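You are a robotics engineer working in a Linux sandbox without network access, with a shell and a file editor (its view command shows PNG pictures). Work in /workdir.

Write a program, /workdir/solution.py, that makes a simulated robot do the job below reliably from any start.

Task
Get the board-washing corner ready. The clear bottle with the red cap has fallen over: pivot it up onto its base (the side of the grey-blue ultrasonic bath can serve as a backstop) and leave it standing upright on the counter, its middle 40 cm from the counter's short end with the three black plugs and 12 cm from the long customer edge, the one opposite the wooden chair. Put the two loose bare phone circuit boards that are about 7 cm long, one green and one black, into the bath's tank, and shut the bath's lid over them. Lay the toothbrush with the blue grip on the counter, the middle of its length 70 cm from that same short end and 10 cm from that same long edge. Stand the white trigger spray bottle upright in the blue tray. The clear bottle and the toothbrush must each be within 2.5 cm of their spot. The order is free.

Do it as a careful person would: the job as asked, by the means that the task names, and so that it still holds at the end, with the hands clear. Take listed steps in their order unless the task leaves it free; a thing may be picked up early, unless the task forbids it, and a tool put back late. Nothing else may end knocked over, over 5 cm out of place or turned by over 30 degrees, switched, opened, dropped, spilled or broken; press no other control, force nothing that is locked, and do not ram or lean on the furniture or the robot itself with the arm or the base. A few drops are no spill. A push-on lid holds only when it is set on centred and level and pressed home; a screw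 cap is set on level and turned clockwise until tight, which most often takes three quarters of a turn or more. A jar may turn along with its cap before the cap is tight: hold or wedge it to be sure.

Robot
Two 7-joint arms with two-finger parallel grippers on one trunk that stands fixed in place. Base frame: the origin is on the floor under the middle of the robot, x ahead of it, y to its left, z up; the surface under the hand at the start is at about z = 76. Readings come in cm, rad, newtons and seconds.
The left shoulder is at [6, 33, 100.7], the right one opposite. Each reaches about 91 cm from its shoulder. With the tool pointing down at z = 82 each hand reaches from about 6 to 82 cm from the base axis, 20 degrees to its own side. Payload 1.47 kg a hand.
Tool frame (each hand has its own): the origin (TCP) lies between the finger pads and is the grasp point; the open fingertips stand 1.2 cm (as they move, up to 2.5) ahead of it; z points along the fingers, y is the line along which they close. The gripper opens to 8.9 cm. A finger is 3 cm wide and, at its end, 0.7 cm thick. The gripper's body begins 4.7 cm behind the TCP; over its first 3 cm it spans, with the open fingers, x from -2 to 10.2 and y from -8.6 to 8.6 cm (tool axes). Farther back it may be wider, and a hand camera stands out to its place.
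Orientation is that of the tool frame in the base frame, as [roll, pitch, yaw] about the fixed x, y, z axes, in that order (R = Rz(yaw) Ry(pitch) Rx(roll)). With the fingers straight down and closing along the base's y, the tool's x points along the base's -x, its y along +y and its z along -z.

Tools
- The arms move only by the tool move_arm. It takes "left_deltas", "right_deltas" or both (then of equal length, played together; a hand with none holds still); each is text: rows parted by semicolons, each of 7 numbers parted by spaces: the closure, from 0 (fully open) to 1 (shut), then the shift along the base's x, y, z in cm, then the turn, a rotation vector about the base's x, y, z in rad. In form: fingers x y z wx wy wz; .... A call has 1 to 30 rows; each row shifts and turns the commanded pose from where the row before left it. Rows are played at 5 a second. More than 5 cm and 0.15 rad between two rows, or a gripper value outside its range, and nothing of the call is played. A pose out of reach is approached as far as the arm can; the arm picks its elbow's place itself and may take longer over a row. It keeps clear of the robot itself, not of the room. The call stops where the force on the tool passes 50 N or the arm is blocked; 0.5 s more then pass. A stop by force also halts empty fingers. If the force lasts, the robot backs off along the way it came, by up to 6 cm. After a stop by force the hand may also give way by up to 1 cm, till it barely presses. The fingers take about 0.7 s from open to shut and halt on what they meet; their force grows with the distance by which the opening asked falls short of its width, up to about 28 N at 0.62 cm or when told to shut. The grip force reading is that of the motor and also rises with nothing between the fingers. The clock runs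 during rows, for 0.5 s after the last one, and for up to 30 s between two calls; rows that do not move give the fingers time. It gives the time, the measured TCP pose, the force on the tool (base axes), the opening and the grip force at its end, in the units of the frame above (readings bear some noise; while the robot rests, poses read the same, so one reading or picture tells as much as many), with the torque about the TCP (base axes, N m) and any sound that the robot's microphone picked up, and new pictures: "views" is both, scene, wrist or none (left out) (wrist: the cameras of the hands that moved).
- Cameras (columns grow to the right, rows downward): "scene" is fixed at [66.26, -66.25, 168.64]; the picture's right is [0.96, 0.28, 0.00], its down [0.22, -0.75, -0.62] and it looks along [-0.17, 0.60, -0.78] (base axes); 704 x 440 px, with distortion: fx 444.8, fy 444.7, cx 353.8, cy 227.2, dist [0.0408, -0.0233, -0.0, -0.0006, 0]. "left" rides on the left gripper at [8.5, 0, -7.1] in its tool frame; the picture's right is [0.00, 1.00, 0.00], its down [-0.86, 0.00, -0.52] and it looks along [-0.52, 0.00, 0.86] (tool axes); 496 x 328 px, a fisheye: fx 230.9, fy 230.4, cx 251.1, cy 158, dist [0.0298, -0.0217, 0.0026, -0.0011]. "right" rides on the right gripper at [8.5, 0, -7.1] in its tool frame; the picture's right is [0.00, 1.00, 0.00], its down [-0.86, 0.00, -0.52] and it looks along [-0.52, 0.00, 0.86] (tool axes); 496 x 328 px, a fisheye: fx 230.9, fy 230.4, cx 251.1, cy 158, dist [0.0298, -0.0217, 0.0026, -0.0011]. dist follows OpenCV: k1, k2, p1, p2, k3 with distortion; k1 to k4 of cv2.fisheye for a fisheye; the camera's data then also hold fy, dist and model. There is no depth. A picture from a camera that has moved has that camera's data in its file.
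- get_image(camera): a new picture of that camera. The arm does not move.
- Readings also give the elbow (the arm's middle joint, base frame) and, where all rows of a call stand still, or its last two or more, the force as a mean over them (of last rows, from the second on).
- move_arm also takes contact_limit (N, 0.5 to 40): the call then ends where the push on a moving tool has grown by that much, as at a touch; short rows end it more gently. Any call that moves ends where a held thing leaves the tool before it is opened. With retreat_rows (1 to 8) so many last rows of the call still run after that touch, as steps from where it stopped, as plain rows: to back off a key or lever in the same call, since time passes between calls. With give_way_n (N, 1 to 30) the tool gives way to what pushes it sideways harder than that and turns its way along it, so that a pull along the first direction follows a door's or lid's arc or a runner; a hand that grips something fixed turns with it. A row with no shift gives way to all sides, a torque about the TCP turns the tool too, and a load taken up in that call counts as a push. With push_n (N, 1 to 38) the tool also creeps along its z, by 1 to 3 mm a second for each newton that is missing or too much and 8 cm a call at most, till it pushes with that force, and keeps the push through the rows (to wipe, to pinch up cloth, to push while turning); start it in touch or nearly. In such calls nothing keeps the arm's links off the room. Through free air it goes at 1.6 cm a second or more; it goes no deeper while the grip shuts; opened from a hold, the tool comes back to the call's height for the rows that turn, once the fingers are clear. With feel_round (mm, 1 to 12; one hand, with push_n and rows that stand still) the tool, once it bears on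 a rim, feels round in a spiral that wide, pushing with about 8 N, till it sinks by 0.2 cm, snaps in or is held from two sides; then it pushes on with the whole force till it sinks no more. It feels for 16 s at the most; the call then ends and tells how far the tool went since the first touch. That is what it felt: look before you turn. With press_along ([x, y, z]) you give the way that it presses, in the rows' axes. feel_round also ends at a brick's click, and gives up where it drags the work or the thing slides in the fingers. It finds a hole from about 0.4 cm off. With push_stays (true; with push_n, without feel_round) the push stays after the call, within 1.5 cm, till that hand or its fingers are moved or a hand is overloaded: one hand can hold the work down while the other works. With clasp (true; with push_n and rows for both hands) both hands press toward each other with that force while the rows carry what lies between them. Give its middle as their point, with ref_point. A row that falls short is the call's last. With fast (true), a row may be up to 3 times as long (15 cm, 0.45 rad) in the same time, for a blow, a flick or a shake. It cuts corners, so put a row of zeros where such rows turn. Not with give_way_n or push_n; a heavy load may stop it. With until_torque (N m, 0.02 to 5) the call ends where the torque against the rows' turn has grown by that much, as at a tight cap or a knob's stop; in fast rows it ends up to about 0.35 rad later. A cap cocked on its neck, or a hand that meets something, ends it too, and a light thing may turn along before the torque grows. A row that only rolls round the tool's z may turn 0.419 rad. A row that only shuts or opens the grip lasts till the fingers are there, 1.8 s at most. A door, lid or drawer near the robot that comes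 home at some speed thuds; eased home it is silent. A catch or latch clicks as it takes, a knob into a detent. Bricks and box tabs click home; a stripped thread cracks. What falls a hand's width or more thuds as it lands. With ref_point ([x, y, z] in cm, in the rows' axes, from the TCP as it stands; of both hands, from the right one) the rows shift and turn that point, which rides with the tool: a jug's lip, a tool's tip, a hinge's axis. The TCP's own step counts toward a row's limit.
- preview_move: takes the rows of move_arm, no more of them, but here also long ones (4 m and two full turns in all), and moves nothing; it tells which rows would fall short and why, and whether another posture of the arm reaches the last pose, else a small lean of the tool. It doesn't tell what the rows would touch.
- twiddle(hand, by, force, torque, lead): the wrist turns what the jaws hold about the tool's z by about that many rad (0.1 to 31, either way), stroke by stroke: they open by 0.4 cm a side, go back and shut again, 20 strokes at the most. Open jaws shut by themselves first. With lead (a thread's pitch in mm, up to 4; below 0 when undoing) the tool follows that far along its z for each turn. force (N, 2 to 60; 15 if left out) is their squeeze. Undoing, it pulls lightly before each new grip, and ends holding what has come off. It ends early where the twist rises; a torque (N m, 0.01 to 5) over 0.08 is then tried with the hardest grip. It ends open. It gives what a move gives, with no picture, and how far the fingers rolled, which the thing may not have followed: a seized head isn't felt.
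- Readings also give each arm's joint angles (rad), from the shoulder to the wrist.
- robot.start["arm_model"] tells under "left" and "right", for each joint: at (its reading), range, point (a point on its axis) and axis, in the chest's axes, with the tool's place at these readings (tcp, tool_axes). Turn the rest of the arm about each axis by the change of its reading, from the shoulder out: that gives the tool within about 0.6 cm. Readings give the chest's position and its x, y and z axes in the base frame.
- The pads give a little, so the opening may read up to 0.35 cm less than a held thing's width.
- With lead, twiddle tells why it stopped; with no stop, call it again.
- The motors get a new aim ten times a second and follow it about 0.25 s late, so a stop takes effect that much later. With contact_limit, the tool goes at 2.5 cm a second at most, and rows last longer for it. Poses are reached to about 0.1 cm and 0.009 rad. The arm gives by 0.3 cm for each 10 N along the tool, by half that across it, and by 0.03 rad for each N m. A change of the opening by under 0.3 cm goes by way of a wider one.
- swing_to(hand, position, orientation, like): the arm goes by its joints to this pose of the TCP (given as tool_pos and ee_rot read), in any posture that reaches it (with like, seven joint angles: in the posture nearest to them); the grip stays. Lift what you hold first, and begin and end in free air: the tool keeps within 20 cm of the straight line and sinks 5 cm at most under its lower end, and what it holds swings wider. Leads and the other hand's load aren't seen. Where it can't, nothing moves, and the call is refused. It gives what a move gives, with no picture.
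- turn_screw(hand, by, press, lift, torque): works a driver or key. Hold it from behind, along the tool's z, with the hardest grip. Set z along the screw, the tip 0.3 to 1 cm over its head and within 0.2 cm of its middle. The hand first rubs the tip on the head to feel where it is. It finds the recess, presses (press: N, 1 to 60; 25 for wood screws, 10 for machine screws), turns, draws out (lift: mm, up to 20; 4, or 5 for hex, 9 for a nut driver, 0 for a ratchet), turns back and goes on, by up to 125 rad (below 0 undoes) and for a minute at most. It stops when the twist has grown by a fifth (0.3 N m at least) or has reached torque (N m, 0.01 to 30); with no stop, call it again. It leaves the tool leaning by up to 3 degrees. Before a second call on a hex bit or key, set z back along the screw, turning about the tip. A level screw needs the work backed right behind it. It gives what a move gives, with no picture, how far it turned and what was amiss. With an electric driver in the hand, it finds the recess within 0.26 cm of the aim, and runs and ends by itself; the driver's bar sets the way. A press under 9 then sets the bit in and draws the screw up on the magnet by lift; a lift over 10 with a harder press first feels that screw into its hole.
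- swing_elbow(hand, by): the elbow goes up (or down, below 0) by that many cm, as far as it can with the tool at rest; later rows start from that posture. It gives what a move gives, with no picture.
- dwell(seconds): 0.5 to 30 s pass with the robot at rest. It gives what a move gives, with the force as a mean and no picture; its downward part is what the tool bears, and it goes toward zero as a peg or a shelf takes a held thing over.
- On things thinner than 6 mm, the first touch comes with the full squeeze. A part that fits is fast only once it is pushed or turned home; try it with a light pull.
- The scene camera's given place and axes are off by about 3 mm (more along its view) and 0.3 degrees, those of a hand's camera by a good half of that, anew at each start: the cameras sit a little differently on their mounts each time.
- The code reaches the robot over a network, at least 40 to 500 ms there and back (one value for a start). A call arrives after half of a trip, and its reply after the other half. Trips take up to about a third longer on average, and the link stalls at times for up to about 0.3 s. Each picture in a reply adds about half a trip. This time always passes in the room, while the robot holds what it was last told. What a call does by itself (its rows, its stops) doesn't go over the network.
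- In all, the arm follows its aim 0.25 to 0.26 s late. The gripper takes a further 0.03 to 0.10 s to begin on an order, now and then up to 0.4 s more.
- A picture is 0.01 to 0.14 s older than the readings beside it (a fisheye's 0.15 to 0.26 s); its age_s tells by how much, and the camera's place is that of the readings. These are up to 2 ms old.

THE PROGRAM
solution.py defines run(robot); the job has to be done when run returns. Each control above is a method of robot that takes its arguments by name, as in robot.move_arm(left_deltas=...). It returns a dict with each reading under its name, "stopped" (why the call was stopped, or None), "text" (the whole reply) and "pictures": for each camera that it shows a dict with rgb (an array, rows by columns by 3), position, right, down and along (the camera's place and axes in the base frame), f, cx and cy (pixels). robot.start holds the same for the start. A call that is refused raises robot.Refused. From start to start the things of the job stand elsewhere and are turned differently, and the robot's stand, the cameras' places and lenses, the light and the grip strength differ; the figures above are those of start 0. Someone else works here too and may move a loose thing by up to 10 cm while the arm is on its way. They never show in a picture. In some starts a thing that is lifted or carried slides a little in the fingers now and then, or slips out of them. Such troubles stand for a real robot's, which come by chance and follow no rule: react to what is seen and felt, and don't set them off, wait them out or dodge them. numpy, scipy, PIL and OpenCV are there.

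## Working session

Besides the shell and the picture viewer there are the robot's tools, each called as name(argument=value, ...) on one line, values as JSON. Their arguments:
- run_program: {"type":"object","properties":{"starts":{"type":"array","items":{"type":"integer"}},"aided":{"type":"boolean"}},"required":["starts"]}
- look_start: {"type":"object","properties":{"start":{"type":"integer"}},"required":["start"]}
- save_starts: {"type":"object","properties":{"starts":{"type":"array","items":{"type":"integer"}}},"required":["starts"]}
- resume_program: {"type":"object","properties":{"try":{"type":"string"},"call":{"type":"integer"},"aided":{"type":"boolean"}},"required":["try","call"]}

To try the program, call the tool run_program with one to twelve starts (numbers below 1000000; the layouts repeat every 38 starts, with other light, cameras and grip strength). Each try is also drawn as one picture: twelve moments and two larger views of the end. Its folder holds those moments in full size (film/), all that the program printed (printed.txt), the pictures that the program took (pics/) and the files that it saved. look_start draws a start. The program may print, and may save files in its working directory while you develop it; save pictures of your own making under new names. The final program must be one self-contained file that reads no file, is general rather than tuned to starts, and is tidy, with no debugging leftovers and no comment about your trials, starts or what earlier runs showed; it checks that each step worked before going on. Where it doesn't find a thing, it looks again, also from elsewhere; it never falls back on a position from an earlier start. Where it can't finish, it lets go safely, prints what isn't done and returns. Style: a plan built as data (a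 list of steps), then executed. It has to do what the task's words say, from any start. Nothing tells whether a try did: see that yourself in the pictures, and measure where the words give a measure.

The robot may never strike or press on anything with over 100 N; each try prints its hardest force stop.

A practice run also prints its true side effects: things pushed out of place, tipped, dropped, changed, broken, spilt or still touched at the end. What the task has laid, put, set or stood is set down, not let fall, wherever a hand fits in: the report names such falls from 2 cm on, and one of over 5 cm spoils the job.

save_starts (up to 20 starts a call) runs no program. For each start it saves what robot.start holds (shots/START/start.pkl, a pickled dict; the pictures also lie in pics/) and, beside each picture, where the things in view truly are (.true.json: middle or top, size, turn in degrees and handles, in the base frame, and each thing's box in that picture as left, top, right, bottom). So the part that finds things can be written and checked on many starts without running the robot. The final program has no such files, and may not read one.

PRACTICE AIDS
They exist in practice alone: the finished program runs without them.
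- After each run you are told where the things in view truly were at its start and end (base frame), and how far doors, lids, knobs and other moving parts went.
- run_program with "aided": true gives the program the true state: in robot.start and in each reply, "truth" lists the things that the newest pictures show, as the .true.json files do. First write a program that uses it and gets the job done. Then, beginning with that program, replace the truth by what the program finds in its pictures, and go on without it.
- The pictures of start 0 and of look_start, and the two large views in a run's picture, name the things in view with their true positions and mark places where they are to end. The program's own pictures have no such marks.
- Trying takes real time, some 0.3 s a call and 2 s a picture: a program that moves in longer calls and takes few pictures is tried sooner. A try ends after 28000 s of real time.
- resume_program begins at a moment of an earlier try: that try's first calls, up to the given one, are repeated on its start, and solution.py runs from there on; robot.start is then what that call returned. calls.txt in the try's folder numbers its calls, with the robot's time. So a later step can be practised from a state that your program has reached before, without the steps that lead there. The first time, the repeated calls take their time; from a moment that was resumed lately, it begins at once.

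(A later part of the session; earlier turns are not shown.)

```bash
cd /workdir; cat src/50_vision*
```

```text
# -------------------------------------------------------------------------------------- vision
# A thing is found by drawing its coloured parts as a camera would see them, and sliding and turning
# that drawing over the picture, both laid flat onto a level plane at the height of those parts.

IN, OUT, ANY = 1, 2, 3                      # a part has the colour, lacks it, or tells nothing


def ramp(values, low, high):
    return np.clip((values - low) / (high - low), 0, 1)


class Tones:
    """Of each pixel of a flattened picture: lightness, and red and blue as logarithms against green."""

    def __init__(self, rgb, pitch):
        red, green, blue = np.log(np.maximum(rgb, 0) + 0.04).transpose(2, 0, 1)
        self.red, self.blue, self.light, self.pitch = red - green, blue - green, rgb.mean(2), pitch
        self.green = -(self.red + self.blue) / 2

    def square(self, size):
        return np.ones((int(size / self.pitch) | 1,) * 2, np.uint8)

    def against(self, operation, size):
        """Lightness relative to the surroundings, with dark or bright things under that size taken out."""
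        return self.light / (cv2.morphologyEx(self.light, operation, self.square(size)) + 1e-3)

    def dark(self, full, none, size=8):
        return ramp(self.against(cv2.MORPH_CLOSE, size), none, full)

    def bright(self, full, none):
        return ramp(self.against(cv2.MORPH_OPEN, 1.5), none, full)

    def pale(self):
        """Where nothing dark or coloured is near."""
        return cv2.erode(ramp(np.hypot(self.red, self.blue), 0.16, 0.08) * ramp(self.light, 0.35, 0.5), self.square(1))

    def on_blue(self):
        return cv2.morphologyEx(ramp(self.blue, 0.12, 0.24), cv2.MORPH_CLOSE, self.square(1.5))

    def corroded(self):
        """Where a greenish spot is near."""
        spots = cv2.GaussianBlur(-self.red - 2 * np.maximum(self.blue, 0), (0, 0), 0.2 / self.pitch)
        return ramp(cv2.dilate(spots, self.square(7)), 0.05, 0.09)


COLOURS = {
    "worktop": lambda t: ramp(t.light - 3 * np.maximum(t.blue, 0), 0.45, 0.8),
    "slate": lambda t: ramp(t.blue - t.red, 0.08, 0.18) * ramp(t.red, -0.04, -0.09) * ramp(t.blue, 0, 0.04),
    "not slate": lambda t: 1 - COLOURS["slate"](t),
    "red": lambda t: ramp(t.red, 0.25, 0.55) * ramp(np.abs(t.blue), 0.35, 0.2),
    "blue": lambda t: ramp(t.blue, 0.12, 0.24) * ramp(t.red, 0.05, -0.05),
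    "violet": lambda t: COLOURS["blue"](t) * ramp(t.red + 0.85 * t.blue, -0.02, 0.04),
    "teal": lambda t: ramp(t.red, -0.1, -0.32) * ramp(np.abs(t.blue), 0.2, 0.12),
    "green": lambda t: ramp(t.green, 0.03, 0.1) * ramp(t.blue, 0.02, -0.02),
    "black": lambda t: t.dark(0.48, 0.8) * ramp(np.hypot(t.red, t.blue), 0.22, 0.12) * (0.6 + 0.4 * t.corroded()),
    "dark": lambda t: t.dark(0.5, 0.85),
    "dim": lambda t: t.dark(0.62, 0.88),
    "glass": lambda t: ramp(t.red, -0.015, -0.05) * ramp(t.red, -0.16, -0.11) * ramp(t.blue, 0.09, 0.05),
    "speck": lambda t: t.dark(0.85, 1.0, 3) * t.pale(),
    "ridge": lambda t: np.maximum(t.bright(1.1, 1.0) * t.pale(), t.bright(1.5, 1.3) * t.on_blue()),
}


def box(low, high):
    return np.array(list(product(*zip(low, high))), float)


def drum(*rings):
    """Points on circles round the z axis, each given by its height and radius."""
    return np.array([(radius * np.cos(angle), radius * np.sin(angle), z)
                     for z, radius in rings for angle in np.radians(np.arange(0, 360, 20))])


class Look(NamedTuple):
    """How a thing shows when it rests in one way."""
    rest: Pose                              # the thing's pose where its anchor is at the origin and its yaw zero
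    height: float                           # of the anchor, the middle of its most striking part
    size: float                             # of that part
    reach: float                            # of the drawing round the anchor
    pitch: float                            # of the drawing's pixels
    ring: float                             # width of the surroundings that should lack the colour
    layers: tuple                           # weight, colour, and parts in the order of painting
    needs: float                            # the least quality of a fit
    turns: range = range(0, 360, 15)
    depth: float = 45                       # from the customer edge, within which it is first looked for
    rival: tuple = ()                       # layers of a like thing, which must not fit better
    shown: float = 0.6                      # the least share of the drawing that must be in clear view


def at_rest(x=0.0, y=0.0, z=0.0, axes=np.eye(3)):
    return Pose(np.array([x, y, z], float), axes)


def board_layers(colour, shade):
    """An L-shaped plate whose two shields may gleam."""
    shields = [(ANY, box((-2.9, -0.7, 0.1), (-0.6, 1.4, 0.1))), (ANY, box((2.3, -1.5, 0.1), (3.3, 0.1, 0.1)))]
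    main, tab = box((-3.6, -2.2, 0.1), (1.9, 2.2, 0.1)), box((1.9, -2.2, 0.1), (3.6, 0.6, 0.1))
    plate = [(IN, main), (IN, tab), *shields]
    return (0.55, colour, plate), (0.25, shade, plate), (0.2, shade, [(IN, tab), (ANY, main), *shields])


def board_looks(layers, rival):
    return [Look(at_rest(axes=turn(X, roll)), 0.1, 5, 5.5, 0.08, 0.8, layers, needs, depth=28, rival=rival)
            for roll, needs in ((0, 0.54), (180, 0.61))]


def brush_layers(way):
    """Grip, neck and bristles; with way -1, the head is at the wrong end of the grip."""
    def part(start, end, width, low, high):
        return box((way * start - 3.5, -width / 2, low), (way * end - 3.5, width / 2, high))

    return ((0.7, "violet", [(IN, part(-3.5, 3.5, 1.2, 0.5, 1.0))]),
            (0.15, "ridge", [(ANY, part(3.5, 11.5, 0.6, 0.7, 0.7)), (IN, part(6.3, 9.7, 0.5, 0.7, 0.7))]),
            (0.15, "speck", [(IN, part(10.3, 12.8, 1.0, 0.8, 1.6))]))


def counter_layers():
    """The white top ends at the customer edge, and at the short end as far as the socket board."""
    everything = (ANY, box((-20, -99, 0), (99, 20, 0)))
    yield 0.5, "worktop", [everything, (OUT, box((-5, -75, 0), (0, 0, 0))), (IN, box((0, -75, 0), (4, 0, 0)))]
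    yield 0.5, "worktop", [everything, (OUT, box((0, 0, 0), (22, 8, 0))), (IN, box((0, -6, 0), (22, 0, 0)))]


def bath_layers():
    """The housing, the tank's mouth, and the display and key; the open lid may hide some of each."""
    body, desk = box((-5.2, -7.8, 0.5), (5.2, 7.8, 9.8)), box((-5.1, -13.3, 0.5), (5.1, -7.8, 7))
    mouth = box((-3.85, -6.5, 9.8), (3.85, 6.5, 9.8))
    display, key = box((-3.5, -12.4, 7), (-1.7, -8.9, 7)), box((1.9, -11.4, 7), (3.3, -10, 7))
    lid = (ANY, lid_pose(at_rest(), LID_OPEN).at(box((0, -8, 0), (10.6, 8, 1))))
    yield 0.35, "slate", [(IN, desk), (ANY, display), (ANY, key), (IN, body), (ANY, mouth), lid]
    yield 0.4, "not slate", [(IN, mouth), lid]
    yield 0.25, "not slate", [(IN, display), (IN, key), (OUT, body)]


def sprayer_layers():
    """Collar, trigger and nozzle each count for themselves; the white head hides parts of them."""
    collar, trigger = drum((20.7, 1.55), (23, 1.55)) - 0.25 * X, box((-4.55, -0.5, 20.2), (-4.05, 0.5, 24))
    nozzle, nozzle_top = (box((-6, -0.8, z), (-4.75, 0.8, 26.65)) for z in (25.3, 26.65))
    head = [(OUT, box((-4.6, -1.3, 24), (2.6, 1.3, 26.9))), (OUT, box((-2, -1.3, 23.5), (3.5, 1.3, 25)))]
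    body = (ANY, box((-5.2, -3, 1), (5.2, 3, 10)))
    yield 0.4, "teal", [body, (ANY, trigger), (IN, collar), *head]
    yield 0.2, "teal", [body, (ANY, collar), (IN, trigger), (ANY, nozzle), *head]
    yield 0.4, "teal", [(ANY, trigger), (IN, nozzle), *head, (IN, nozzle_top)]


GREEN_PLATE, BLACK_PLATE = board_layers("green", "dim"), board_layers("black", "dark")
CAP = [(IN, drum((17.5, 1.7), (20.2, 1.7)))]
SHOULDER = [(ANY, drum((0, 3.3), (10.6, 3.3))), (IN, drum((10.6, 3.3), (11.7, 3.2), (16.6, 1.4))), (ANY, CAP[0][1])]
LOOKS = {
    "counter": [Look(at_rest(-13, 35), 0, 0, 50, 0.2, 8, tuple(counter_layers()), 0.65, range(-66, 67, 6))],
    "bath": [Look(at_rest(), 9.8, 16, 17, 0.1, 1.0, tuple(bath_layers()), 0.65)],
    "bottle": [Look(at_rest(-18.75, 0, 3.2, turn(Y, 90)), 3.2, 3.2, 12, 0.1, 0.8,
                    ((0.65, "red", CAP), (0.35, "glass", SHOULDER)), 0.52, range(0, 360, 10)),
               Look(at_rest(), 18.75, 3.4, 5, 0.06, 0.7, ((1, "red", CAP),), 0.66, range(1))],
    "tray": [Look(at_rest(), 1, 11, 12, 0.15, 1, ((1, "blue", [(IN, box((-7.9, -4.9, 0.3), (7.9, 4.9, 1.6)))]),),
                  0.7, range(0, 180, 10), shown=0.35)],
    "brush": [Look(at_rest(3.5), 0.7, 2.5, 14.5, 0.1, 0.6, brush_layers(1), 0.5, range(0, 360, 10),
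                   rival=brush_layers(-1))],
    "sprayer": [Look(at_rest(), 22, 3, 11, 0.08, 0.6, tuple(sprayer_layers()), 0.55, depth=30)],
    "green board": board_looks(GREEN_PLATE, BLACK_PLATE),
    "black board": board_looks(BLACK_PLATE, GREEN_PLATE),
}


def balanced(rgb):
    """Scales a picture so that the counter's white becomes 1; burnt-out pixels stay without colour."""
    light = rgb.mean(2) + 1
    white = np.percentile(light, 88)
    sound = np.where(rgb.max(2) < 250, light, 0)
    bright = sound >= min(0.85 * white, np.percentile(sound, 96))
    cast = np.median((rgb[bright] + 1) / light[bright, None], axis=0)
    return (np.minimum(rgb / cast, 255 / cast.max()) / white).astype(np.float32)


class View:
    """A picture, balanced to the white of the counter, and the camera that took it."""

    def __init__(self, picture, robot_spheres):
        self.origin = np.array(picture["position"], float)
        self.axes = np.array([picture["right"], picture["down"], picture["along"]], float)
        self.focal = np.array([picture["f"], picture.get("fy", picture["f"])])
        self.centre = np.array([picture["cx"], picture["cy"]])
        self.dist, self.fisheye = picture["dist"], picture["model"] == "fisheye"
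        rgb = np.asarray(picture["rgb"], np.float32)
        self.clear = np.zeros(rgb.shape[:2], np.uint8)
        cv2.circle(self.clear, self.centre.astype(int).tolist(), int(1.12 * self.focal[0]), 1, -1)
        ranges = np.linalg.norm(robot_spheres[:, :3] - self.origin, axis=1)
        for pixel, radius, distance in zip(self.project(robot_spheres[:, :3]), robot_spheres[:, 3], ranges):
            if distance > radius + 4:
                cv2.circle(self.clear, pixel.astype(int).tolist(), int(self.focal[0] * (radius + 0.45) / distance), 0, -1)
        self.rgb = balanced(rgb)

    def project(self, points):
        """Pixels of the points; those that the lens can't take in lie far outside the picture."""
        local = (points - self.origin) @ self.axes.T
        off_axis = np.hypot(local[..., 0], local[..., 1]) + 1e-9
        angle = np.arctan2(off_axis, local[..., 2])
        radius = angle if self.fisheye else np.tan(np.minimum(angle, 1.0))
        radius = radius * np.polyval([*(self.dist[::-1] if self.fisheye else self.dist[1::-1]), 1], radius ** 2)
        return self.centre + self.focal * local[..., :2] * (np.where(angle < 1.3, radius, 9) / off_axis)[..., None]


class Patch:
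    """What a view shows of a level square round a point, as if seen from straight above."""

    def __init__(self, view, middle, reach, pitch, hiders):
        self.eye, self.middle, self.pitch, self.half = view.origin, middle, pitch, int(reach / pitch)
        ticks = np.arange(-self.half, self.half + 1) * pitch
        pixels = view.project(middle + ticks[:, None] * X + ticks[:, None, None] * Y).astype(np.float32)
        self.tones = Tones(cv2.remap(view.rgb, pixels, None, cv2.INTER_LINEAR, None, cv2.BORDER_REPLICATE), pitch)
        self.clear = cv2.remap(view.clear, pixels, None, cv2.INTER_NEAREST)
        for corners in hiders:
            if corners[:, 2].max() > middle[2] + 0.5 and corners[:, 2].min() < self.eye[2] - 3:
                self.paint(self.clear, np.clip(corners, [-999, -999, middle[2]], 999), 0, middle)
        self.signs = cache(self.sign)

    def sign(self, colour):
        """Up to 0.5 where a pixel has the colour, down to -0.5 where it lacks it, and 0 where it is hidden."""
        signs = ((COLOURS[colour](self.tones) - 0.5) * self.clear).astype(np.float32)
        return cv2.GaussianBlur(signs, (0, 0), 0.14 / self.pitch)

    def paint(self, canvas, corners, value, middle):
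        """Fills the outline that the corners have from the camera, on a square canvas round the middle."""
        sight = corners - self.eye
        flat = self.eye + sight * ((middle[2] - self.eye[2]) / np.minimum(sight[:, 2:], -3))
        pixels = (flat - middle)[:, :2] / self.pitch + len(canvas) // 2
        cv2.fillConvexPoly(canvas, cv2.convexHull(np.round(pixels * 16).astype(np.int32)), value, cv2.LINE_8, 4)

    def stencils(self, look, anchor):
        """For each layer its weight, its colour, and which pixels round the anchor should have and lack it."""
        pose, side = anchor.times(look.rest), 2 * int(look.reach / self.pitch) + 1
        brush = cv2.getStructuringElement(cv2.MORPH_ELLIPSE, (2 * round(look.ring / self.pitch) + 1,) * 2)
        for weight, colour, parts in look.layers:
            canvas = np.zeros((side, side), np.uint8)
            for role, corners in parts:
                self.paint(canvas, pose.at(corners), role, anchor.p + look.height * UP)
            inside = (canvas == IN).astype(np.uint8)
            around = cv2.dilate(inside, brush) * ((canvas == 0) | (canvas == OUT))
            if inside.any() and around.any():
                shown = min(1, inside.sum() * self.pitch ** 2 / 1.2)
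                yield weight * shown, colour, *(mask / np.float32(mask.sum()) for mask in (inside, around))

    def match(self, look, yaw):
        """Slides the drawing over the patch; returns the best score and the anchor's pose for it."""
        scores = np.zeros((2 * (self.half - int(look.reach / self.pitch)) + 1,) * 2)
        for weight, colour, inside, around in self.stencils(look, level(self.middle, yaw)):
            scores += weight * cv2.matchTemplate(self.signs(colour), inside - around, cv2.TM_CCORR)
        row, column = np.array(np.unravel_index(scores.argmax(), scores.shape)) - len(scores) // 2
        return float(scores.max()), level(self.middle + self.pitch * (column * X + row * Y), yaw)

    def judge(self, look, anchor):
        """How well the parts in clear view stand out from their surroundings, and their share of the drawing."""
        column, row = np.round((anchor.p - self.middle)[:2] / self.pitch).astype(int) + self.half
        half = int(look.reach / self.pitch)
        window = np.s_[row - half:row + half + 1, column - half:column + half + 1]
        total, share = 0.0, 1e-6
        for weight, colour, inside, around in self.stencils(look, anchor):
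            seen, surroundings = (np.sum(self.clear[window] * mask) + 1e-6 for mask in (inside, around))
            part = weight * min(seen, 2 * surroundings) * (seen > 0.02)
            total += part * np.sum(self.signs(colour)[window] * (inside / seen - around / surroundings))
            share += part
        return total / share, share


class Sighting(NamedTuple):
    pose: Pose
    margin: float                           # by which the fit of what is in clear view beats the look's needs
    share: float                            # of the drawing in clear view
    doubt: float                            # how far off the pose may be


def fit(look, view, hiders, seed, slack, yaws):
    """The best fit of a look with its anchor near the seed, first roughly and then finely."""
    def patch(point, slack, pitch):
        return Patch(view, level(point).p + look.height * UP, look.reach + slack, pitch, hiders)

    def ranked(patch, yaws):
        return sorted((patch.match(look, yaw) for yaw in yaws), key=itemgetter(0), reverse=True)

    def refined(yaw):
        best = fine.match(look, yaw)
        for step in look.turns.step / np.array([2, 4, 8, 16]):
            best = max(best, *ranked(fine, (best[1].yaw - step, best[1].yaw + step)), key=itemgetter(0))
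        return best

    if view.origin[2] < TOP + look.height + 8:
        return None
    rough = patch(seed, slack, 3 * look.pitch)
    if rough.clear.mean() < 0.05:
        return None
    leads = ranked(rough, yaws)[:3]
    fine = patch(leads[0][1].p, 12 * look.pitch, look.pitch)
    anchor = ranked(fine, [lead.yaw for _, lead in leads])[0][1]
    if len(yaws) > 1:
        anchor = max(map(refined, both_ways(anchor.yaw) if look.rival else [anchor.yaw]), key=itemgetter(0))[1]
    quality, share = fine.judge(look, anchor)
    needs = max(look.needs, np.prod(fine.judge(look._replace(layers=look.rival), anchor)) / share + 0.02)
    sight = view.origin - fine.middle
    return Sighting(anchor.times(look.rest), quality - needs, share, 0.2 + 0.012 * (sight @ sight) / sight[2] / share)


def seeds(look, view, hiders, counter, allowed):
    """Allowed places where the look's first colour stands out at about its size."""
    middle = counter.at((25, -70, look.height))
    if view.origin[2] < middle[2] + 8:
        return
    patch = Patch(view, middle, 80, 0.4, hiders)
    ticks = np.arange(-patch.half, patch.half + 1) * patch.pitch
    places = middle + ticks[:, None] * X + ticks[:, None, None] * Y
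    colour = (patch.signs(look.layers[0][1]) + 0.5) * patch.clear * (counter.local(places)[..., 0] > 0)
    narrow, wide = (cv2.GaussianBlur(colour, (0, 0), factor * look.size / patch.pitch) for factor in (0.3, 0.7))
    contrast = (narrow - wide) * allowed(places)
    for _ in range(4):
        row, column = np.unravel_index(contrast.argmax(), contrast.shape)
        if contrast[row, column] > 0.06:
            yield places[row, column]
        cv2.circle(contrast, (int(column), int(row)), int(0.8 * look.size / patch.pitch), 0, -1)


def hiders_of(name, things):
    """Corners of the boxes that may hide the thing."""
    own = {name, "counter", "clutter", "robot", *{"bath": ["lid"], "brush": ["tray"]}.get(name, [])}
    return [pose.at(box(middle - half - radius, middle + half + radius))
            for other, pose in things.items() if other not in own for middle, half, radius in SHAPES[other]]


def surest(name, sightings):
    """Of the convincing sightings that agree with the best one, that with the least doubt."""
    good = [seen for seen in sightings
            if seen and seen.margin > 0 and seen.share > LOOKS[name][0].shown and seen.doubt < 3]
    best = max(good, key=lambda seen: seen.margin * seen.share ** 2 / (1 + seen.doubt), default=None)
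    return min((seen for seen in good if seen.pose.near(best.pose, 3, 20)), key=attrgetter("doubt"), default=None)


def look_of(name, pose):
    """The look of a thing that rests in this pose, and the pose of that look's anchor."""
    anchors = [(look, pose.times(look.rest.inverse())) for look in LOOKS[name]]
    return max(anchors, key=lambda entry: entry[1].R[2, 2])


def track(name, views, things, doubt):
    """Looks for a thing round its last pose, which stands if it agrees with a view that is less sure.

    Returns a sighting or None, and whether that place is in view at all.
    """
    last, hiders = things[name], hiders_of(name, things)
    usual, anchor = look_of(name, last)
    glimpses = [fit(usual, view, hiders, anchor.p, 0.6, [anchor.yaw]) for view in views]
    glimpses = [seen for seen in glimpses if seen and seen.share > 0.3 and seen.doubt < 2.5]
    if not glimpses:
        return None, False

    def agrees(seen):
        return seen.margin > 0 and seen.pose.near(last, 0.6 * (doubt + seen.doubt), 180 if len(usual.turns) == 1 else 20)

    glimpse, kept = min(glimpses, key=attrgetter("doubt")), Sighting(last, 0, 0, doubt)
    if agrees(glimpse) and glimpse.doubt > 1.1 * doubt:
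        return kept, True
    looks = [look for look in LOOKS[name] if look.height == usual.height]
    sighting = surest(name, [fit(look, view, hiders, anchor.p, 3, look.turns) for look in looks for view in views])
    if sighting and not (sighting.doubt > 1.1 * doubt and (agrees(sighting) or agrees(glimpse))):
        return sighting, True
    return kept if sighting or agrees(glimpse) else None, True


def detect(name, views, things):
    """Looks for a thing on the part of the counter where it belongs, and near its last pose."""
    counter, hiders = things["counter"], hiders_of(name, things)

    def allowed(look, places):
        x, y, _ = np.moveaxis(counter.local(places), -1, 0)
        return (x < look.depth) & (y < 0) | (apart(places, things[name].p) < 13 if name in things else False)

    def credible(seen):
        """From afar, a standing bottle's cap looks like that of one lying farther off."""
        toppled = name in things and abs(things[name].R[2, 2]) > 0.9 > abs(seen.pose.R[2, 2])
        return allowed(LOOKS[name][0], seen.pose.p) and not (toppled and (seen.doubt > 1.3 or seen.margin < 0.06))

    found = [fit(look, view, hiders, seed, look.size / 2 + 1, look.turns) for look in LOOKS[name] for view in views
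             for seed in seeds(look, view, hiders, counter, partial(allowed, look))]
    return surest(name, [seen for seen in found if seen and credible(seen)])


def find_counter(views):
    look = LOOKS["counter"][0]
    return surest("counter", [fit(look, view, [], 50 * X, 45, look.turns) for view in views])


def uppermost_in_tank(views, things):
    """The board that lies on top in the tank, as a hand's camera shows it, or None."""
    hiders, scores = hiders_of("", {part: things[part] for part in ("bath", "lid")}), {None: 0.28}
    for name, view in product(BOARDS, [view for view in views if view.fisheye]):
        looks = [look._replace(height=TANK_FLOOR + 0.3, rest=look.rest.raised(TANK_FLOOR), needs=0, rival=())
                 for look in LOOKS[name]]
        fits = [fit(look, view, hiders, things["bath"].p, 3.5, look.turns) for look in looks]
        scores[name] = max((seen.margin * seen.share for seen in fits if seen), default=0)
    return max(scores, key=scores.get)
```

```bash
cd /workdir; cat src/70_job* src/80_plan*
```

```text
# ------------------------------------------------------------------------------------- the job

THINGS = ("bath", "bottle", "tray", "sprayer", "brush", *BOARDS)
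USUAL_AREAS = {"bath": (24, -28), "bottle": (16, -30), "green board": (14, -20), "black board": (14, -20),
               "tray": (20, -62), "brush": (30, -66), "sprayer": (14, -100)}
SEARCH_AREAS = ((8, -32), (30, -16), (10, -50), (40, -34), (30, -66), (8, -76), (20, -96), (12, -120))


class NoWay(Trouble):
    """Something is in the way, so trying again at once won't help."""


def aim(way):
    """Where an option or a route meets its thing."""
    return way.legs["reach"].poses[-1].p


class Job:
    """What is known of the things on the counter, and the skills that handle them."""

    def __init__(self, robot):
        self.rig = Rig(robot)
        self.views = self.rig.views()
        self.things = {"robot": Pose(np.zeros(3), np.eye(3))}   # the last known poses
        self.doubts = {}                    # how far off they may be; a lost thing has no entry
        self.misses = defaultdict(list)     # for each thing, the routes that ended in a failed grasp
        self.parked = set()
        self.lid_shut = False

    # ---- getting about

    def planner(self, **checks):
        rig = self.rig
        return Planner(rig.arms, {hand: rig.pose(hand) for hand in HANDS},
                       {hand: rig.read(hand, "joint angles") for hand in HANDS}, Solids(self.things), **checks)

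    def rise(self, hand):
        """Brings the hand up to where it can swing."""
        rig, arm, pose = self.rig, self.rig.arms[hand], self.rig.pose(hand)
        if pose.p[2] < SAFE_HEIGHT - 2:
            route = self.planner().onward(ways_up(arm, pose, rig.opening[hand]), hand)
            if route:
                rig.move(hand, route.legs["rise"].poses)
            elif rig.move(hand, [arm.raised(pose, 10), arm.above(pose)], limit=10):
                raise Trouble(f"the {hand} hand met something on its way up")

    def park(self, hand):
        if hand not in self.parked:
            arm = self.rig.arms[hand]
            side = np.sign(arm.shoulder[1])
            pose = Pose(np.array([26, side * 60, SAFE_HEIGHT + 4]), downward(side * 50))
            postures = arm.postures(pose)
            self.rise(hand)
            self.rig.swing(hand, pose, postures[np.argmin(np.abs(postures[:, 2]))])
            self.parked.add(hand)

    def go(self, route):
        """Brings the route's hand to its first pose, with the other arm out of the way."""
        hand = route.hand
        for other in set(HANDS) - {hand}:
            self.park(other)
        self.parked.discard(hand)
        if route.swing is not None:
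            self.rise(hand)
            self.rig.swing(hand, self.rig.arms[hand].above(route.poses[0]), route.swing)
        self.rig.open(hand, route.legs["look"].opening)
        self.rig.move(hand, [route.poses[0]])

    # ---- looking

    def believe(self, name, pose, doubt):
        self.things[name], self.doubts[name] = pose, doubt
        if name == "counter":
            self.things["fixtures"] = self.things["clutter"] = pose
        if name == "bath":
            self.things["lid"] = lid_pose(pose, LID_OPEN)

    def notice(self, wanted=None, held=None):
        """Updates the things that the newest views show, and returns their names."""
        seen = set()
        for name in THINGS:
            if name == held or self.in_tank(name) or (name == "bath" and self.lid_shut):
                continue
            sighting, worth_a_search = None, True
            if name in self.doubts:
                sighting, worth_a_search = track(name, self.views, self.things, self.doubts[name])
            if not sighting and (worth_a_search or name == wanted):
                sighting = detect(name, self.views, self.things)
            if sighting:
                self.believe(name, sighting.pose, sighting.doubt)
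                seen.add(name)
        return seen

    def look(self, hand, wanted=None, held=None):
        self.views = self.rig.look(hand)
        return self.notice(wanted, held)

    def take_views(self, options):
        """Takes pictures from one of these poses; tells whether one could be reached."""
        route = self.planner().fresh(options)
        if route:
            self.go(route)
            self.views = self.rig.look(route.hand)
        return bool(route)

    def search(self, name):
        """Looks for a thing where it was, then along the counter, and for a board lastly in the tank."""
        counter, last = self.things["counter"], self.things.get(name)
        places = counter.at([(*area, 0) for area in (USUAL_AREAS[name], *SEARCH_AREAS)])
        stations = [top_views(place, counter) for place in sorted(places, key=partial(apart, last.p if last else places[0]))]
        if last:
            stations.insert(0, side_views(last) if name == "sprayer" else top_views(last.p, counter))
        for options in stations:
            if self.take_views(options) and name in self.notice(name) and self.doubts[name] < 1.3:
                return
        self.doubts.pop(name, None)
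        if name in BOARDS and last and self.take_views(tank_views(self.things["bath"])):
            if uppermost_in_tank(self.views, self.things) == name:
                self.believe(name, self.things["bath"].raised(TANK_FLOOR), 3.0)
                raise Trouble(f"the {name} has fallen into the tank")
        raise NoWay(f"the {name} is not to be seen")

    def survey(self):
        """Finds the counter and the bath, and whatever lies about."""
        stations = [views_of(np.array([45, y, TOP]), (0, 30, -30), (23, 35)) for y in (30, 0, -30)]
        while not (sighting := find_counter(self.views)):
            if not stations:
                raise NoWay("the counter is not to be seen")
            self.take_views(stations.pop(0))
        self.believe("counter", sighting.pose, 3.0)
        self.notice()
        for area in ((12, -18), (20, -64), (10, -100)):
            counter = self.things["counter"]
            if self.take_views(top_views(counter.at((*area, 0)), counter)):
                sighting = track("counter", self.views, self.things, self.doubts["counter"])[0]
                if sighting and sighting.doubt < self.doubts["counter"]:
                    self.believe("counter", sighting.pose, sighting.doubt)
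                self.notice()
        if self.doubts.get("bath", np.inf) > 1.5:
            self.search("bath")

    def close_in(self, name, options):
        """Moves up to a thing, and returns a route planned on what is seen from there."""
        rig, misses = self.rig, self.misses[name]
        starts = [(miss.hand, miss.poses[0]) for miss in misses]
        dead_ends = [(hand, start) for hand, start in starts if sum(start.near(pose, 2.5, 10) for _, pose in starts) > 1]

        def weighed():
            for option in options():
                option.cost += 5 * sum(apart(aim(option), aim(miss)) < 1.5 for miss in misses)
                yield option

        for _ in range(6):
            if name not in self.doubts:
                self.search(name)
            route = self.planner().fresh(weighed(), dead_ends)
            if not route:
                raise NoWay(f"no free way to handle the {name} was found")
            self.go(route)
            hand = route.hand
            if name not in self.look(hand, name) or self.doubts[name] > 1.3:
                dead_ends.append((hand, rig.pose(hand)))
                self.search(name)
                continue
            nearby = [option for option in weighed() if option.poses[0].near(rig.pose(hand), 2.5, 10)]
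            route = self.planner(approve=rig.can_follow).onward(nearby, hand)
            if route:
                rig.open(hand, route.legs["look"].opening)
                rig.move(hand, [route.poses[0]])
                return route
            dead_ends.append((hand, rig.pose(hand)))
        raise NoWay(f"the hand could not be brought up to the {name}")

    # ---- handling

    def touch_down(self, hand, goal, slack):
        """Lowers the fingertips gently; tells whether they met something within the slack of the goal's height."""
        early = self.rig.move(hand, [goal.raised(slack + 0.45)], pace=1.5, limit=3)
        met = not early and self.rig.move(hand, [goal.raised(-0.8)], pace=0.2, limit=3)
        return met and self.rig.pose(hand).p[2] < goal.p[2] + slack

    def grasp(self, name, route):
        """Takes hold of the thing, and returns its pose in the tool frame."""
        rig, hand, reach = self.rig, route.hand, route.legs["reach"]
        grip, goal = reach.grip, reach.poses[-1]
        reached = self.touch_down(hand, goal, grip.footing) if grip.footing else not rig.move(hand, [goal], 1.5, 3)
        if reached:
            rig.squeeze(hand, grip)
        if not (reached and rig.holds(hand, grip)):
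            self.misses[name].append(route)
            self.let_go(hand, grip.opening, [route.poses[0]])
            raise Trouble(f"the fingers did not get hold of the {name}")
        return reach.held

    def carry(self, name, hand, grip, poses, pace=2.0, limit=None):
        touched = self.rig.move(hand, poses, pace, limit)
        if not self.rig.holds(hand, grip):
            raise Trouble(f"the {name} slipped from the fingers")
        return touched

    def set_down(self, name, hand, grip, poses):
        """Lowers the held thing through the poses until it rests; returns how far over the last one."""
        end = poses[-1]
        if not (self.carry(name, hand, grip, [*poses[:-1], end.raised(0.6)], 1.0, 3.5)
                or self.carry(name, hand, grip, [end.raised(-1.5)], 0.25, 3.5)):
            raise Trouble(f"the {name} found no support")
        return self.rig.pose(hand).p[2] - end.p[2]

    def let_go(self, hand, opening, poses):
        self.rig.open(hand, opening)
        self.rig.move(hand, poses, pace=1.5)

    def bring(self, name, route, grip, trail):
        """Lifts and carries the held thing, noting the way; a heavy one must keep its weight on the hand."""
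        rig, hand = self.rig, route.hand
        stretches = [(pose, 1.0, None) for pose in route.legs["lift"].poses]
        stretches += [(pose, 2.0, 0.7 * grip.weight) for pose in route.legs["carry"].poses]
        for pose, pace, limit in stretches:
            if self.carry(name, hand, grip, [pose], pace, limit) or (grip.weight and rig.load(hand) < grip.weight / 2):
                raise Trouble(f"the {name} has slid down in the fingers or met something")
            trail.append(pose)

    def give_up(self, name, hand, grip, held, trail, lift=2.0):
        """Sets the thing down on a free place, if it is still held, and lets go; it must be found anew."""
        rig = self.rig
        rig.play(hand, np.zeros((6, 6)))
        with suppress(Trouble):
            if rig.holds(hand, grip):
                way, down = way_back(name, grip, held, [*trail, rig.pose(hand)], Solids(self.things))
                if len(way) > 1:
                    self.carry(name, hand, grip, [pose.raised(lift) for pose in way], pace=1.5)
                self.set_down(name, hand, grip, [down])
        with suppress(Trouble):
            if rig.holds(hand, grip):
                rig.move(hand, [rig.pose(hand).raised(-30)], pace=1.0, limit=1.5)
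        pose = rig.pose(hand).times(held)
        self.things[name] = Pose(np.array([*pose.p[:2], self.things[name].p[2]]), pose.R)
        del self.doubts[name]
        self.let_go(hand, grip.opening, [rig.arms[hand].raised(rig.pose(hand), 5)])

    def transfer(self, name, options):
        """Picks a thing up, carries it over its goal, looks once more, and sets it down."""
        rig, route = self.rig, self.close_in(name, options)
        hand, reach = route.hand, route.legs["reach"]
        held, grip = self.grasp(name, route), reach.grip
        trail = [rig.pose(hand)]
        try:
            self.bring(name, route, grip, trail)
            before, self.views = dict(self.things), rig.look(hand)
            self.things[name] = rig.pose(hand).times(held)
            seen = self.notice(held=name)
            self.things[name] = before[name]
            if any(other not in before or not self.things[other].near(before[other], 0.6, 180) for other in seen):
                route = self.planner().onward(reach.onward(rig.pose(hand)), hand)
                if not route:
                    raise Trouble(f"the place for the {name} is no longer free")
                self.bring(name, route, grip, trail)
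            if self.set_down(name, hand, grip, route.legs["lower"].poses) > 2.0:
                raise Trouble(f"the {name} met something before it was down")
        except Trouble:
            if rig.pose(hand).near(trail[0], 3.5, 180):
                self.misses[name].append(route)
            self.give_up(name, hand, grip, held, trail)
            raise
        self.believe(name, rig.pose(hand).times(held), 0.9)
        self.let_go(hand, route.legs["leave"].opening, route.legs["leave"].poses)
        self.confirm(name, hand)

    def confirm(self, name, hand):
        """Looks where a thing that was just handled has come to rest."""
        if name not in self.look(hand, name) and not self.in_tank(name):
            self.search(name)

    # ---- skills

    def first_possible(self, name, *skills):
        """Uses the first of the skills that finds a way."""
        for skill in skills:
            try:
                return skill()
            except NoWay:
                if skill is skills[-1] or name not in self.doubts:
                    raise

    def lay_brush(self):
        self.first_possible("brush", lambda: self.transfer("brush", lambda: brush_options(self.things)),
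                            lambda: self.drag("brush", lambda: brush_drags(self.things)))

    def put_board(self, name):
        self.transfer(name, lambda: tank_options(self.things, name))

    def put_free_board(self, name):
        if name not in self.things:
            raise NoWay(f"the {name} is not in sight yet")
        self.put_board(name)

    def drag(self, name, options):
        rig, route = self.rig, self.close_in(name, options)
        hand, goal, end = route.hand, route.legs["reach"].poses[-1], route.legs["drag"].poses[-1]
        rig.open(hand, 0)
        if self.touch_down(hand, goal, 0.55):
            rig.move(hand, [end.raised(rig.pose(hand).p[2] - goal.p[2] - 0.1)], pace=0.6, limit=12)
            self.believe(name, self.things[name].shifted((rig.pose(hand).p - goal.p) * [1, 1, 0]), 2.0)
        else:
            self.misses[name].append(route)
        rig.move(hand, [rig.pose(hand).backed(LOOK_BACK)])
        rig.open(hand, WIDEST)
        self.confirm(name, hand)

    def free_and_put_board(self, name):
        """Puts a board into the tank or, where there is no room for that, first moves it to a freer place."""
        self.first_possible(name, lambda: self.put_board(name),
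                            lambda: self.transfer(name, lambda: shift_options(self.things, name)),
                            lambda: self.drag(name, lambda: board_drags(self.things, name)))

    def pivot_bottle(self):
        """Holds the cap and pivots the bottle, whose base bears lightly on the counter all the way."""
        rig, route = self.rig, self.close_in("bottle", self.pivot_options)
        hand, arc = route.hand, route.legs["raise"].poses + route.legs["pivot"].poses
        held = self.grasp("bottle", route)
        sag, trail = 0.2, [rig.pose(hand)]
        try:
            for poses in (arc[i:i + 2] for i in range(0, len(arc), 2)):
                self.carry("bottle", hand, CAP_GRIP, [pose.raised(-sag) for pose in poses], pace=1.2)
                trail += poses
                borne = CAP_GRIP.weight - rig.load(hand)
                sag += 0.15 if borne < 0.7 else -np.clip((borne - 3) / 35, 0, 0.5)
        except Trouble:
            self.give_up("bottle", hand, CAP_GRIP, held, trail, lift=0.0)
            raise
        self.believe("bottle", level(rig.pose(hand).at(held.p)), 0.9)
        self.let_go(hand, CAP_GRIP.opening, route.legs["leave"].poses)
        self.confirm("bottle", hand)

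    def pivot_options(self):
        if self.bottle_stands():
            raise Trouble("the bottle is standing already")
        return pivot_options(self.things)

    def move_bottle(self, options):
        def while_standing():
            if not self.bottle_stands():
                raise NoWay("the bottle is not standing")
            return options()
        self.transfer("bottle", while_standing)

    def clear_bottle_from_boards(self):
        boards = [name for name in BOARDS if name in self.things and not self.in_tank(name)]
        self.move_bottle(lambda: aside_options(self.things, boards) if boards else spot_options(self.things))

    def place_bottle(self):
        self.move_bottle(lambda: spot_options(self.things))

    def shut_lid(self):
        """Pushes the lid over and presses it lightly, to feel that it lies on the rim."""
        if not all(map(self.in_tank, BOARDS)):
            raise NoWay("a board is still outside the tank")
        self.take_views(tank_views(self.things["bath"]))
        self.notice("bath")
        rig, route = self.rig, self.planner().fresh(lid_options(self.things))
        if not route:
            raise NoWay("no free way to the lid was found")
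        self.go(route)
        hand, arc = route.hand, route.legs["push"].poses
        try:
            if rig.move(hand, [*route.legs["reach"].poses, *arc[:-1]], pace=1.0, limit=12):
                raise Trouble("the lid resisted")
            met = rig.move(hand, [arc[-1].raised(-1.0)], pace=0.2, limit=5)
            self.lid_shut = met and abs(rig.pose(hand).p[2] - arc[-1].p[2]) < 0.5
        finally:
            rig.move(hand, [rig.pose(hand).backed(LOOK_BACK)])
        if self.lid_shut:
            self.things["lid"] = lid_pose(self.things["bath"], 0)
        self.look(hand)

    def stand_sprayer(self):
        self.search("tray")
        self.search("sprayer")
        self.transfer("sprayer", lambda: sprayer_options(self.things))

    def inspect(self):
        """Looks over the places where things were left."""
        counter = self.things["counter"]
        if self.take_views(top_views(counter.at((14, -56, 0)), counter)):
            self.notice()

    def withdraw(self):
        for hand in HANDS:
            self.park(hand)

    # ---- checks

    def knows(self, *names):
        return all(name in self.doubts for name in names)

    def on_spot(self, name, spot):
        return self.knows(name) and apart(self.things[name].p, self.things["counter"].at(spot)) < 1.7

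    def in_tank(self, name):
        if name not in BOARDS or not self.knows(name, "bath"):
            return False
        x, y, z = self.things["bath"].local(self.things[name].p)
        return abs(x) < 3.8 and abs(y) < 6.5 and z > TANK_FLOOR - 1

    def bottle_stands(self):
        return self.knows("bottle") and self.things["bottle"].R[2, 2] > 0.95

    def bottle_on_spot(self):
        return self.bottle_stands() and self.on_spot("bottle", BOTTLE_SPOT)

    def bottle_clear_of_boards(self):
        return all(self.in_tank(name) or (apart(self.things[name].p, self.things["bottle"].p) > 14
                                          if self.knows(name, "bottle") else self.bottle_on_spot())
                   for name in BOARDS)

    def sprayer_in_tray(self):
        if not self.knows("sprayer", "tray"):
            return False
        u, v, _ = self.things["tray"].local(self.things["sprayer"].p)
        return abs(u) < 2.8 and abs(v) < 1.8


# ------------------------------------------------------------------------------------ the plan


class Step(NamedTuple):
    what: str
    do: Callable
    done: Callable
    asked: bool = True                      # False for a step that only eases a later one


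SURVEY = Step("find the counter and the bath", Job.survey, lambda job: job.knows("counter", "bath"))
PLAN = [
    *(Step(f"put the {name} into the tank if it lies free",
           partial(Job.put_free_board, name=name), partial(Job.in_tank, name=name), asked=False) for name in BOARDS),
    Step("pivot the bottle up onto its base", Job.pivot_bottle, Job.bottle_stands),
    Step("stand the bottle clear of the boards", Job.clear_bottle_from_boards, Job.bottle_clear_of_boards, asked=False),
    *(Step(f"put the {name} into the tank",
           partial(Job.free_and_put_board, name=name), partial(Job.in_tank, name=name)) for name in BOARDS),
    Step("stand the bottle on its spot", Job.place_bottle, Job.bottle_on_spot),
    Step("shut the lid", Job.shut_lid, lambda job: job.lid_shut),
    Step("lay the toothbrush on its spot", Job.lay_brush, lambda job: job.on_spot("brush", BRUSH_SPOT)),
    Step("stand the spray bottle in the tray", Job.stand_sprayer, Job.sprayer_in_tray),
]
ROUNDS = 3
TRIES = 4


def attempt(what, action):
    """Runs an action; tells whether another try at once could help."""
    try:
        action()
    except Trouble as trouble:
        print(f"{what}: {trouble}")
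        return not isinstance(trouble, NoWay)
    return True


def carry_out(step, job):
    for _ in range(TRIES):
        if step.done(job) or not attempt(step.what, partial(step.do, job)):
            break
    return step.done(job)


def run(robot):
    job = Job(robot)
    undone = [step for step in PLAN if step.asked]
    for _ in range(ROUNDS if carry_out(SURVEY, job) else 0):
        for step in PLAN:
            carry_out(step, job)
        attempt("inspect the work", job.inspect)
        undone = [step for step in PLAN if step.asked and not step.done(job)]
        if not undone:
            break
    attempt("draw the arms back", job.withdraw)
    print("Not done: " + "; ".join(step.what for step in undone) if undone else "All steps are done.")
```

```bash
cd /workdir; cat solution.py | tail -120; echo ------; grep -n "COLLAR" -A0 dev/solution_017.py; sed -n '/^def sprayer_options/,/^# ---/p' dev/solution_017.py; cat dev/hook.py; cat dev/rep.sh
```

```text
import sys; sys.path.insert(0,'/workdir/dev')
import numpy as np, prog as P, world
from prog import *
def run(robot):
    import pickle
    s0=pickle.load(open('/workdir/shots/6/start.pkl','rb'))
    robot.start.setdefault('arm_model', s0['arm_model'])
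    rig=Rig(robot); h='right'; rig.opening[h]=6.4
    def truth(v='scene'):
        r=rig.play(h,np.zeros((2,6)),views=v)
        T=world.keyed(r['truth']); t=[x for x in r['truth'] if x['name']=='alcohol spray'][0]
        return world.poses(P,T)['sprayer'], t, r
    rng=np.random.default_rng(3)
    sp,t,r=truth(); homes=[level((48,-55),-130),level((47,-66),-160)]
    out=[]
    for k in range(60):
        z,ask=23.2,1.65
        e=rng.uniform(-1,1,4)*(0.35,0.25,0.15,6)
        goal=Pose(sp.at((e[0],e[1],z+e[2])),downward(sp.yaw+180+e[3]))
        try:
            rig.move(h,[goal],1.0)
            rig.play(h,np.zeros((6,6)),[5.2,4,max(ask,2.85),ask,ask,ask])
            end=homes[k%2].times(sp.inverse().times(goal))
            rig.move(h,[goal.raised(0.9),end.raised(0.9),end.raised(3)],0.5); load=rig.load(h)
            rig.move(h,[end.raised(0.6)],1.0,3.5) or rig.move(h,[end.raised(-1.5)],0.25,3.5)
            dz=rig.pose(h).p[2]-end.p[2]; before=rig.pose(h).times(goal.inverse().times(sp))
            steps=np.zeros((7,6)); steps[[0,2,4],2]=-0.2
            rig.play(h,steps,[ask,4,4,5.2,5.2,6.4,6.4]); f=rig.read(h,'wrist_force')[2]
            caught=rig.move(h,[rig.pose(h).raised(1.5)],0.5,3)
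            sp,t,r=truth()
        except Trouble as tr: print(tr); break
        out.append((abs(before.local(sp.p)[1]),'%.1f/%d/%.0f%s'%(before.local(sp.p)[1],t['tilt'],f,' CAUGHT %s'%r['right_mean force'] if caught else '')))
        if t['tilt']>10: break
    open('res.txt','w').write('  '.join(o[1] for o in sorted(out)))
------
135:COLLAR_HEIGHT, HEAD_HEIGHT = 23.0, 25.9      # where the sprayer can be held
--
833:              for extra, height, pitches in ((0, COLLAR_HEIGHT, (0,)), (4, HEAD_HEIGHT, LEANS))
def sprayer_options(things):
    """Hold it from above, best down at the collar and with the camera on the side of the nozzle."""
    sprayer = things["sprayer"]
    grasps = [(cost + extra + 1.5 * (axes[:, 0] @ sprayer.R[:, 0] > 0), Pose(sprayer.at((0, 0, height)), axes))
              for extra, height, pitches in ((0, COLLAR_HEIGHT, (0,)), (4, HEAD_HEIGHT, LEANS))
              for cost, axes in leaning(both_ways(sprayer.yaw), pitches)]
    return picks("sprayer", sprayer, HEAD_GRIP, grasps, partial(tray_puts, things))


# ----------------------------------------------------------------------------------- the robot
import sys, pickle, time, os
sys.path.insert(0, '/workdir/dev')
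import world, types
np.set_printoptions(precision=2, suppress=True, linewidth=200)
_P = types.SimpleNamespace(**globals())
_S = dict(truth={}, fresh={}, n=0, calls=0, t0=time.time())
_call = Rig.call
import builtins
_LOG = open('log.txt', 'w', buffering=1)
def log(*a): builtins.print(*a, file=_LOG)
def print(*a): log(*a); (a[0].startswith(("All", "Not")) and builtins.print(*a))
def _take(reply):
    if reply.get('pictures'):
        T = world.keyed(reply.get('truth') or [])
        _S['fresh'] = T; _S['truth'].update(T)
        pickle.dump(dict(pictures=reply['pictures'], truth=T, all=dict(_S['truth']), readings={k: v for k, v in reply.items() if k not in ('pictures', 'text', 'truth')}, things={k: tuple(v) for k, v in _S['job'].things.items()} if 'job' in _S else {}, doubts=dict(_S['job'].doubts) if 'job' in _S else {}, tag=_S.get('tag')), open('look%02d.pkl' % _S['n'], 'wb'))
        log('      [look %d]' % _S['n']); _S['n'] += 1
def call(self, control, **a):
    r = _call(self, control, **a); _S['calls'] += 1
    h = a.get('hand') or ('left' if 'left_deltas' in a else 'right')
    L = {**self.readings, **r}
    if control == 'preview_move':
        log('    #%d preview' % _S['calls'], r['text'][:200]); return r
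    log('    #%d %s %s t%.0f' % (_S['calls'], control[:2], h[0], L['time_s']), L[h + '_tool_pos'], 'F', r.get(h + '_mean force', L[h + '_wrist_force']), 'q', np.round(L[h + '_joint angles'], 1), 'w', L[h + '_grip_width'], 'lim', a.get('contact_limit', ''), 'TOUCH' if 'as was asked' in (r['stopped'] or '') else r['stopped'] or '', [l[:160] for l in r['text'].split('\n') if not l.startswith(('left_', 'right_', 'time', 'chest', 'stopped in', 'truth', '{', '[', 'left joints', 'right joints', 'picture'))] or '')
    _take(r); return r
Rig.call = call
_init = Job.__init__
def init(self, robot):
    _init(self, robot); _take(robot.start); _S['job'] = self
Job.__init__ = init
_attempt = attempt
def attempt(what, action):
    log('==', what, '(real %.0f s)' % (time.time() - _S['t0'])); _S['tag'] = what
    return _attempt(what, action)
def _true(name):
    F = dict(_S['truth'])
    F.pop('lid', None)
    if 'lid' in _S['fresh']: F['lid'] = _S['fresh']['lid']
    return world.poses(_P, F).get(name), any(world.NAMES.get(k) == name for k in _S['fresh'])
def _err(name, pose):
    true, fresh = _true(name)
    if true is None: return ''
    if name == 'bottle':
        d = pose.at((0, 0, 19)) - true.at((0, 0, 19)); y = 0 if pose.R[2, 2] > .9 else wrapped(heading(pose.R[:, 2]) - heading(true.R[:, 2]))
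    elif name == 'counter':
        return 'err spots %s %s' % tuple(true.local(pose.at(s))[:2] - s[:2] for s in (BOTTLE_SPOT, BRUSH_SPOT))
    else:
        d = pose.p - true.p; y = wrapped(pose.yaw - true.yaw)
        if name == 'tray': y = (y + 90) % 180 - 90
        if pose.R[2, 2] * true.R[2, 2] < 0: y = 999
    bad = (np.linalg.norm(d[:2]) > 1.5 or abs(y) > 12) and fresh
    return 'err %s %.0f%s%s' % (d, y, '' if fresh else ' stale', ' BAD' if bad else '')
def _wrap(f, label):
    def g(name, *a):
        t0 = time.time(); r = f(name, *a); s = r[0] if label == 'track' else r
        if label == 'track' and not r[1]: return r
        log('      %s %s' % (label, name), 'None' if not s else ('kept' if s.share == 0 else 'm%.2f sh%.2f d%.2f' % s[1:]) + ' %s %.0f ' % (s.pose.p, s.pose.yaw) + _err(name, s.pose), '%.1fs' % (time.time() - t0))
        return r
    return g
track, detect = _wrap(track, 'track'), _wrap(detect, 'detect')
_uit = uppermost_in_tank
def uppermost_in_tank(*a):
    r = _uit(*a); log('      tank', r); return r
_fc = find_counter
def find_counter(views):
    s = _fc(views); log('      counter', s and ('m%.2f sh%.2f d%.2f ' % s[1:] + _err('counter', s.pose))); return s

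if 'only' in MODE: PLAN[:] = PLAN[-2:]
if MODE.startswith('slip'):
    _bring, _play = Job.bring, Rig.play
    _I = dict(done=set(), armed=None, rng=None)
    def bring(self, name, route, grip, trail):
        if _I['rng'] is None:
            _I['rng'] = np.random.default_rng(int(abs(self.things['sprayer' if 'sprayer' in self.things else 'bath'].p[:2] @ (977, 131))))
        key = name + str('tank' if route.legs['lift'].poses[0].p[2] > 95 and name in BOARDS else '')
        if key not in _I['done'] and (MODE == 'slip' or any(w in name for w in MODE.split('-')[1:])):
            _I['done'].add(key)
            way = np.array([trail[-1].p] + [p.p for leg in ('lift', 'carry') for p in route.legs[leg].poses])
            total = np.linalg.norm(np.diff(way, axis=0), axis=1).sum(); first = np.linalg.norm(way[1] - way[0])
            _I['armed'] = [0.7 * first + _I['rng'].random() * (total - 0.7 * first), grip]
            if 'late' in MODE: _I['armed'][0] = total - _I['rng'].uniform(2, 16)
            log('  INJECT', name, 'at %.1f of %.1f (lift %.1f)' % (_I['armed'][0], total, first))
        try: return _bring(self, name, route, grip, trail)
        finally: _I['armed'] = None
    def play(self, hand, steps, openings=None, **options):
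        if _I['armed'] and not openings:
            left, grip = _I['armed']; run = np.cumsum(np.linalg.norm(np.array(steps)[:, :3], axis=1))
            if run[-1] < left: _I['armed'][0] -= run[-1]
            else:
                _I['armed'] = None; k = max(0, int(np.searchsorted(run, left)) - (0 if grip.weight else 2)); shut = self.opening[hand]
                steps = np.vstack([steps, np.zeros((3, 6))])[:min(30, k + 4)]
                wide = self.read(hand, 'grip_width') + 0.45
                r = _play(self, hand, steps, [shut] * k + [wide] * (len(steps) - k), **options)
                _play(self, hand, np.zeros((3, 6)), [shut] * 3)
                if not r['stopped']: r['stopped'] = 'injected: as was asked' if grip.weight else 'injected: the held thing left the tool'
                return r
        return _play(self, hand, steps, openings, **options)
    Job.bring, Rig.play = bring, play
#!/bin/bash
# usage: rep.sh RUN  -> brief of each start's log
for d in /workdir/runs/$1_start*; do n=${d##*start}; echo "--- $n (layout $((n%38))) looks $(grep -c '\[look' $d/log.txt)"; grep -v '^    #\|^      \[look\|^== \|^      track\|^      detect\|^      counter\|^      tank' $d/log.txt | sed 's/; the commanded.*//; s/stopped in row [0-9]* (.* hand)//' | cut -c1-150; grep ' BAD' $d/log.txt | sort | uniq -c | sort -rn | head -4| cut -c1-130; done
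```

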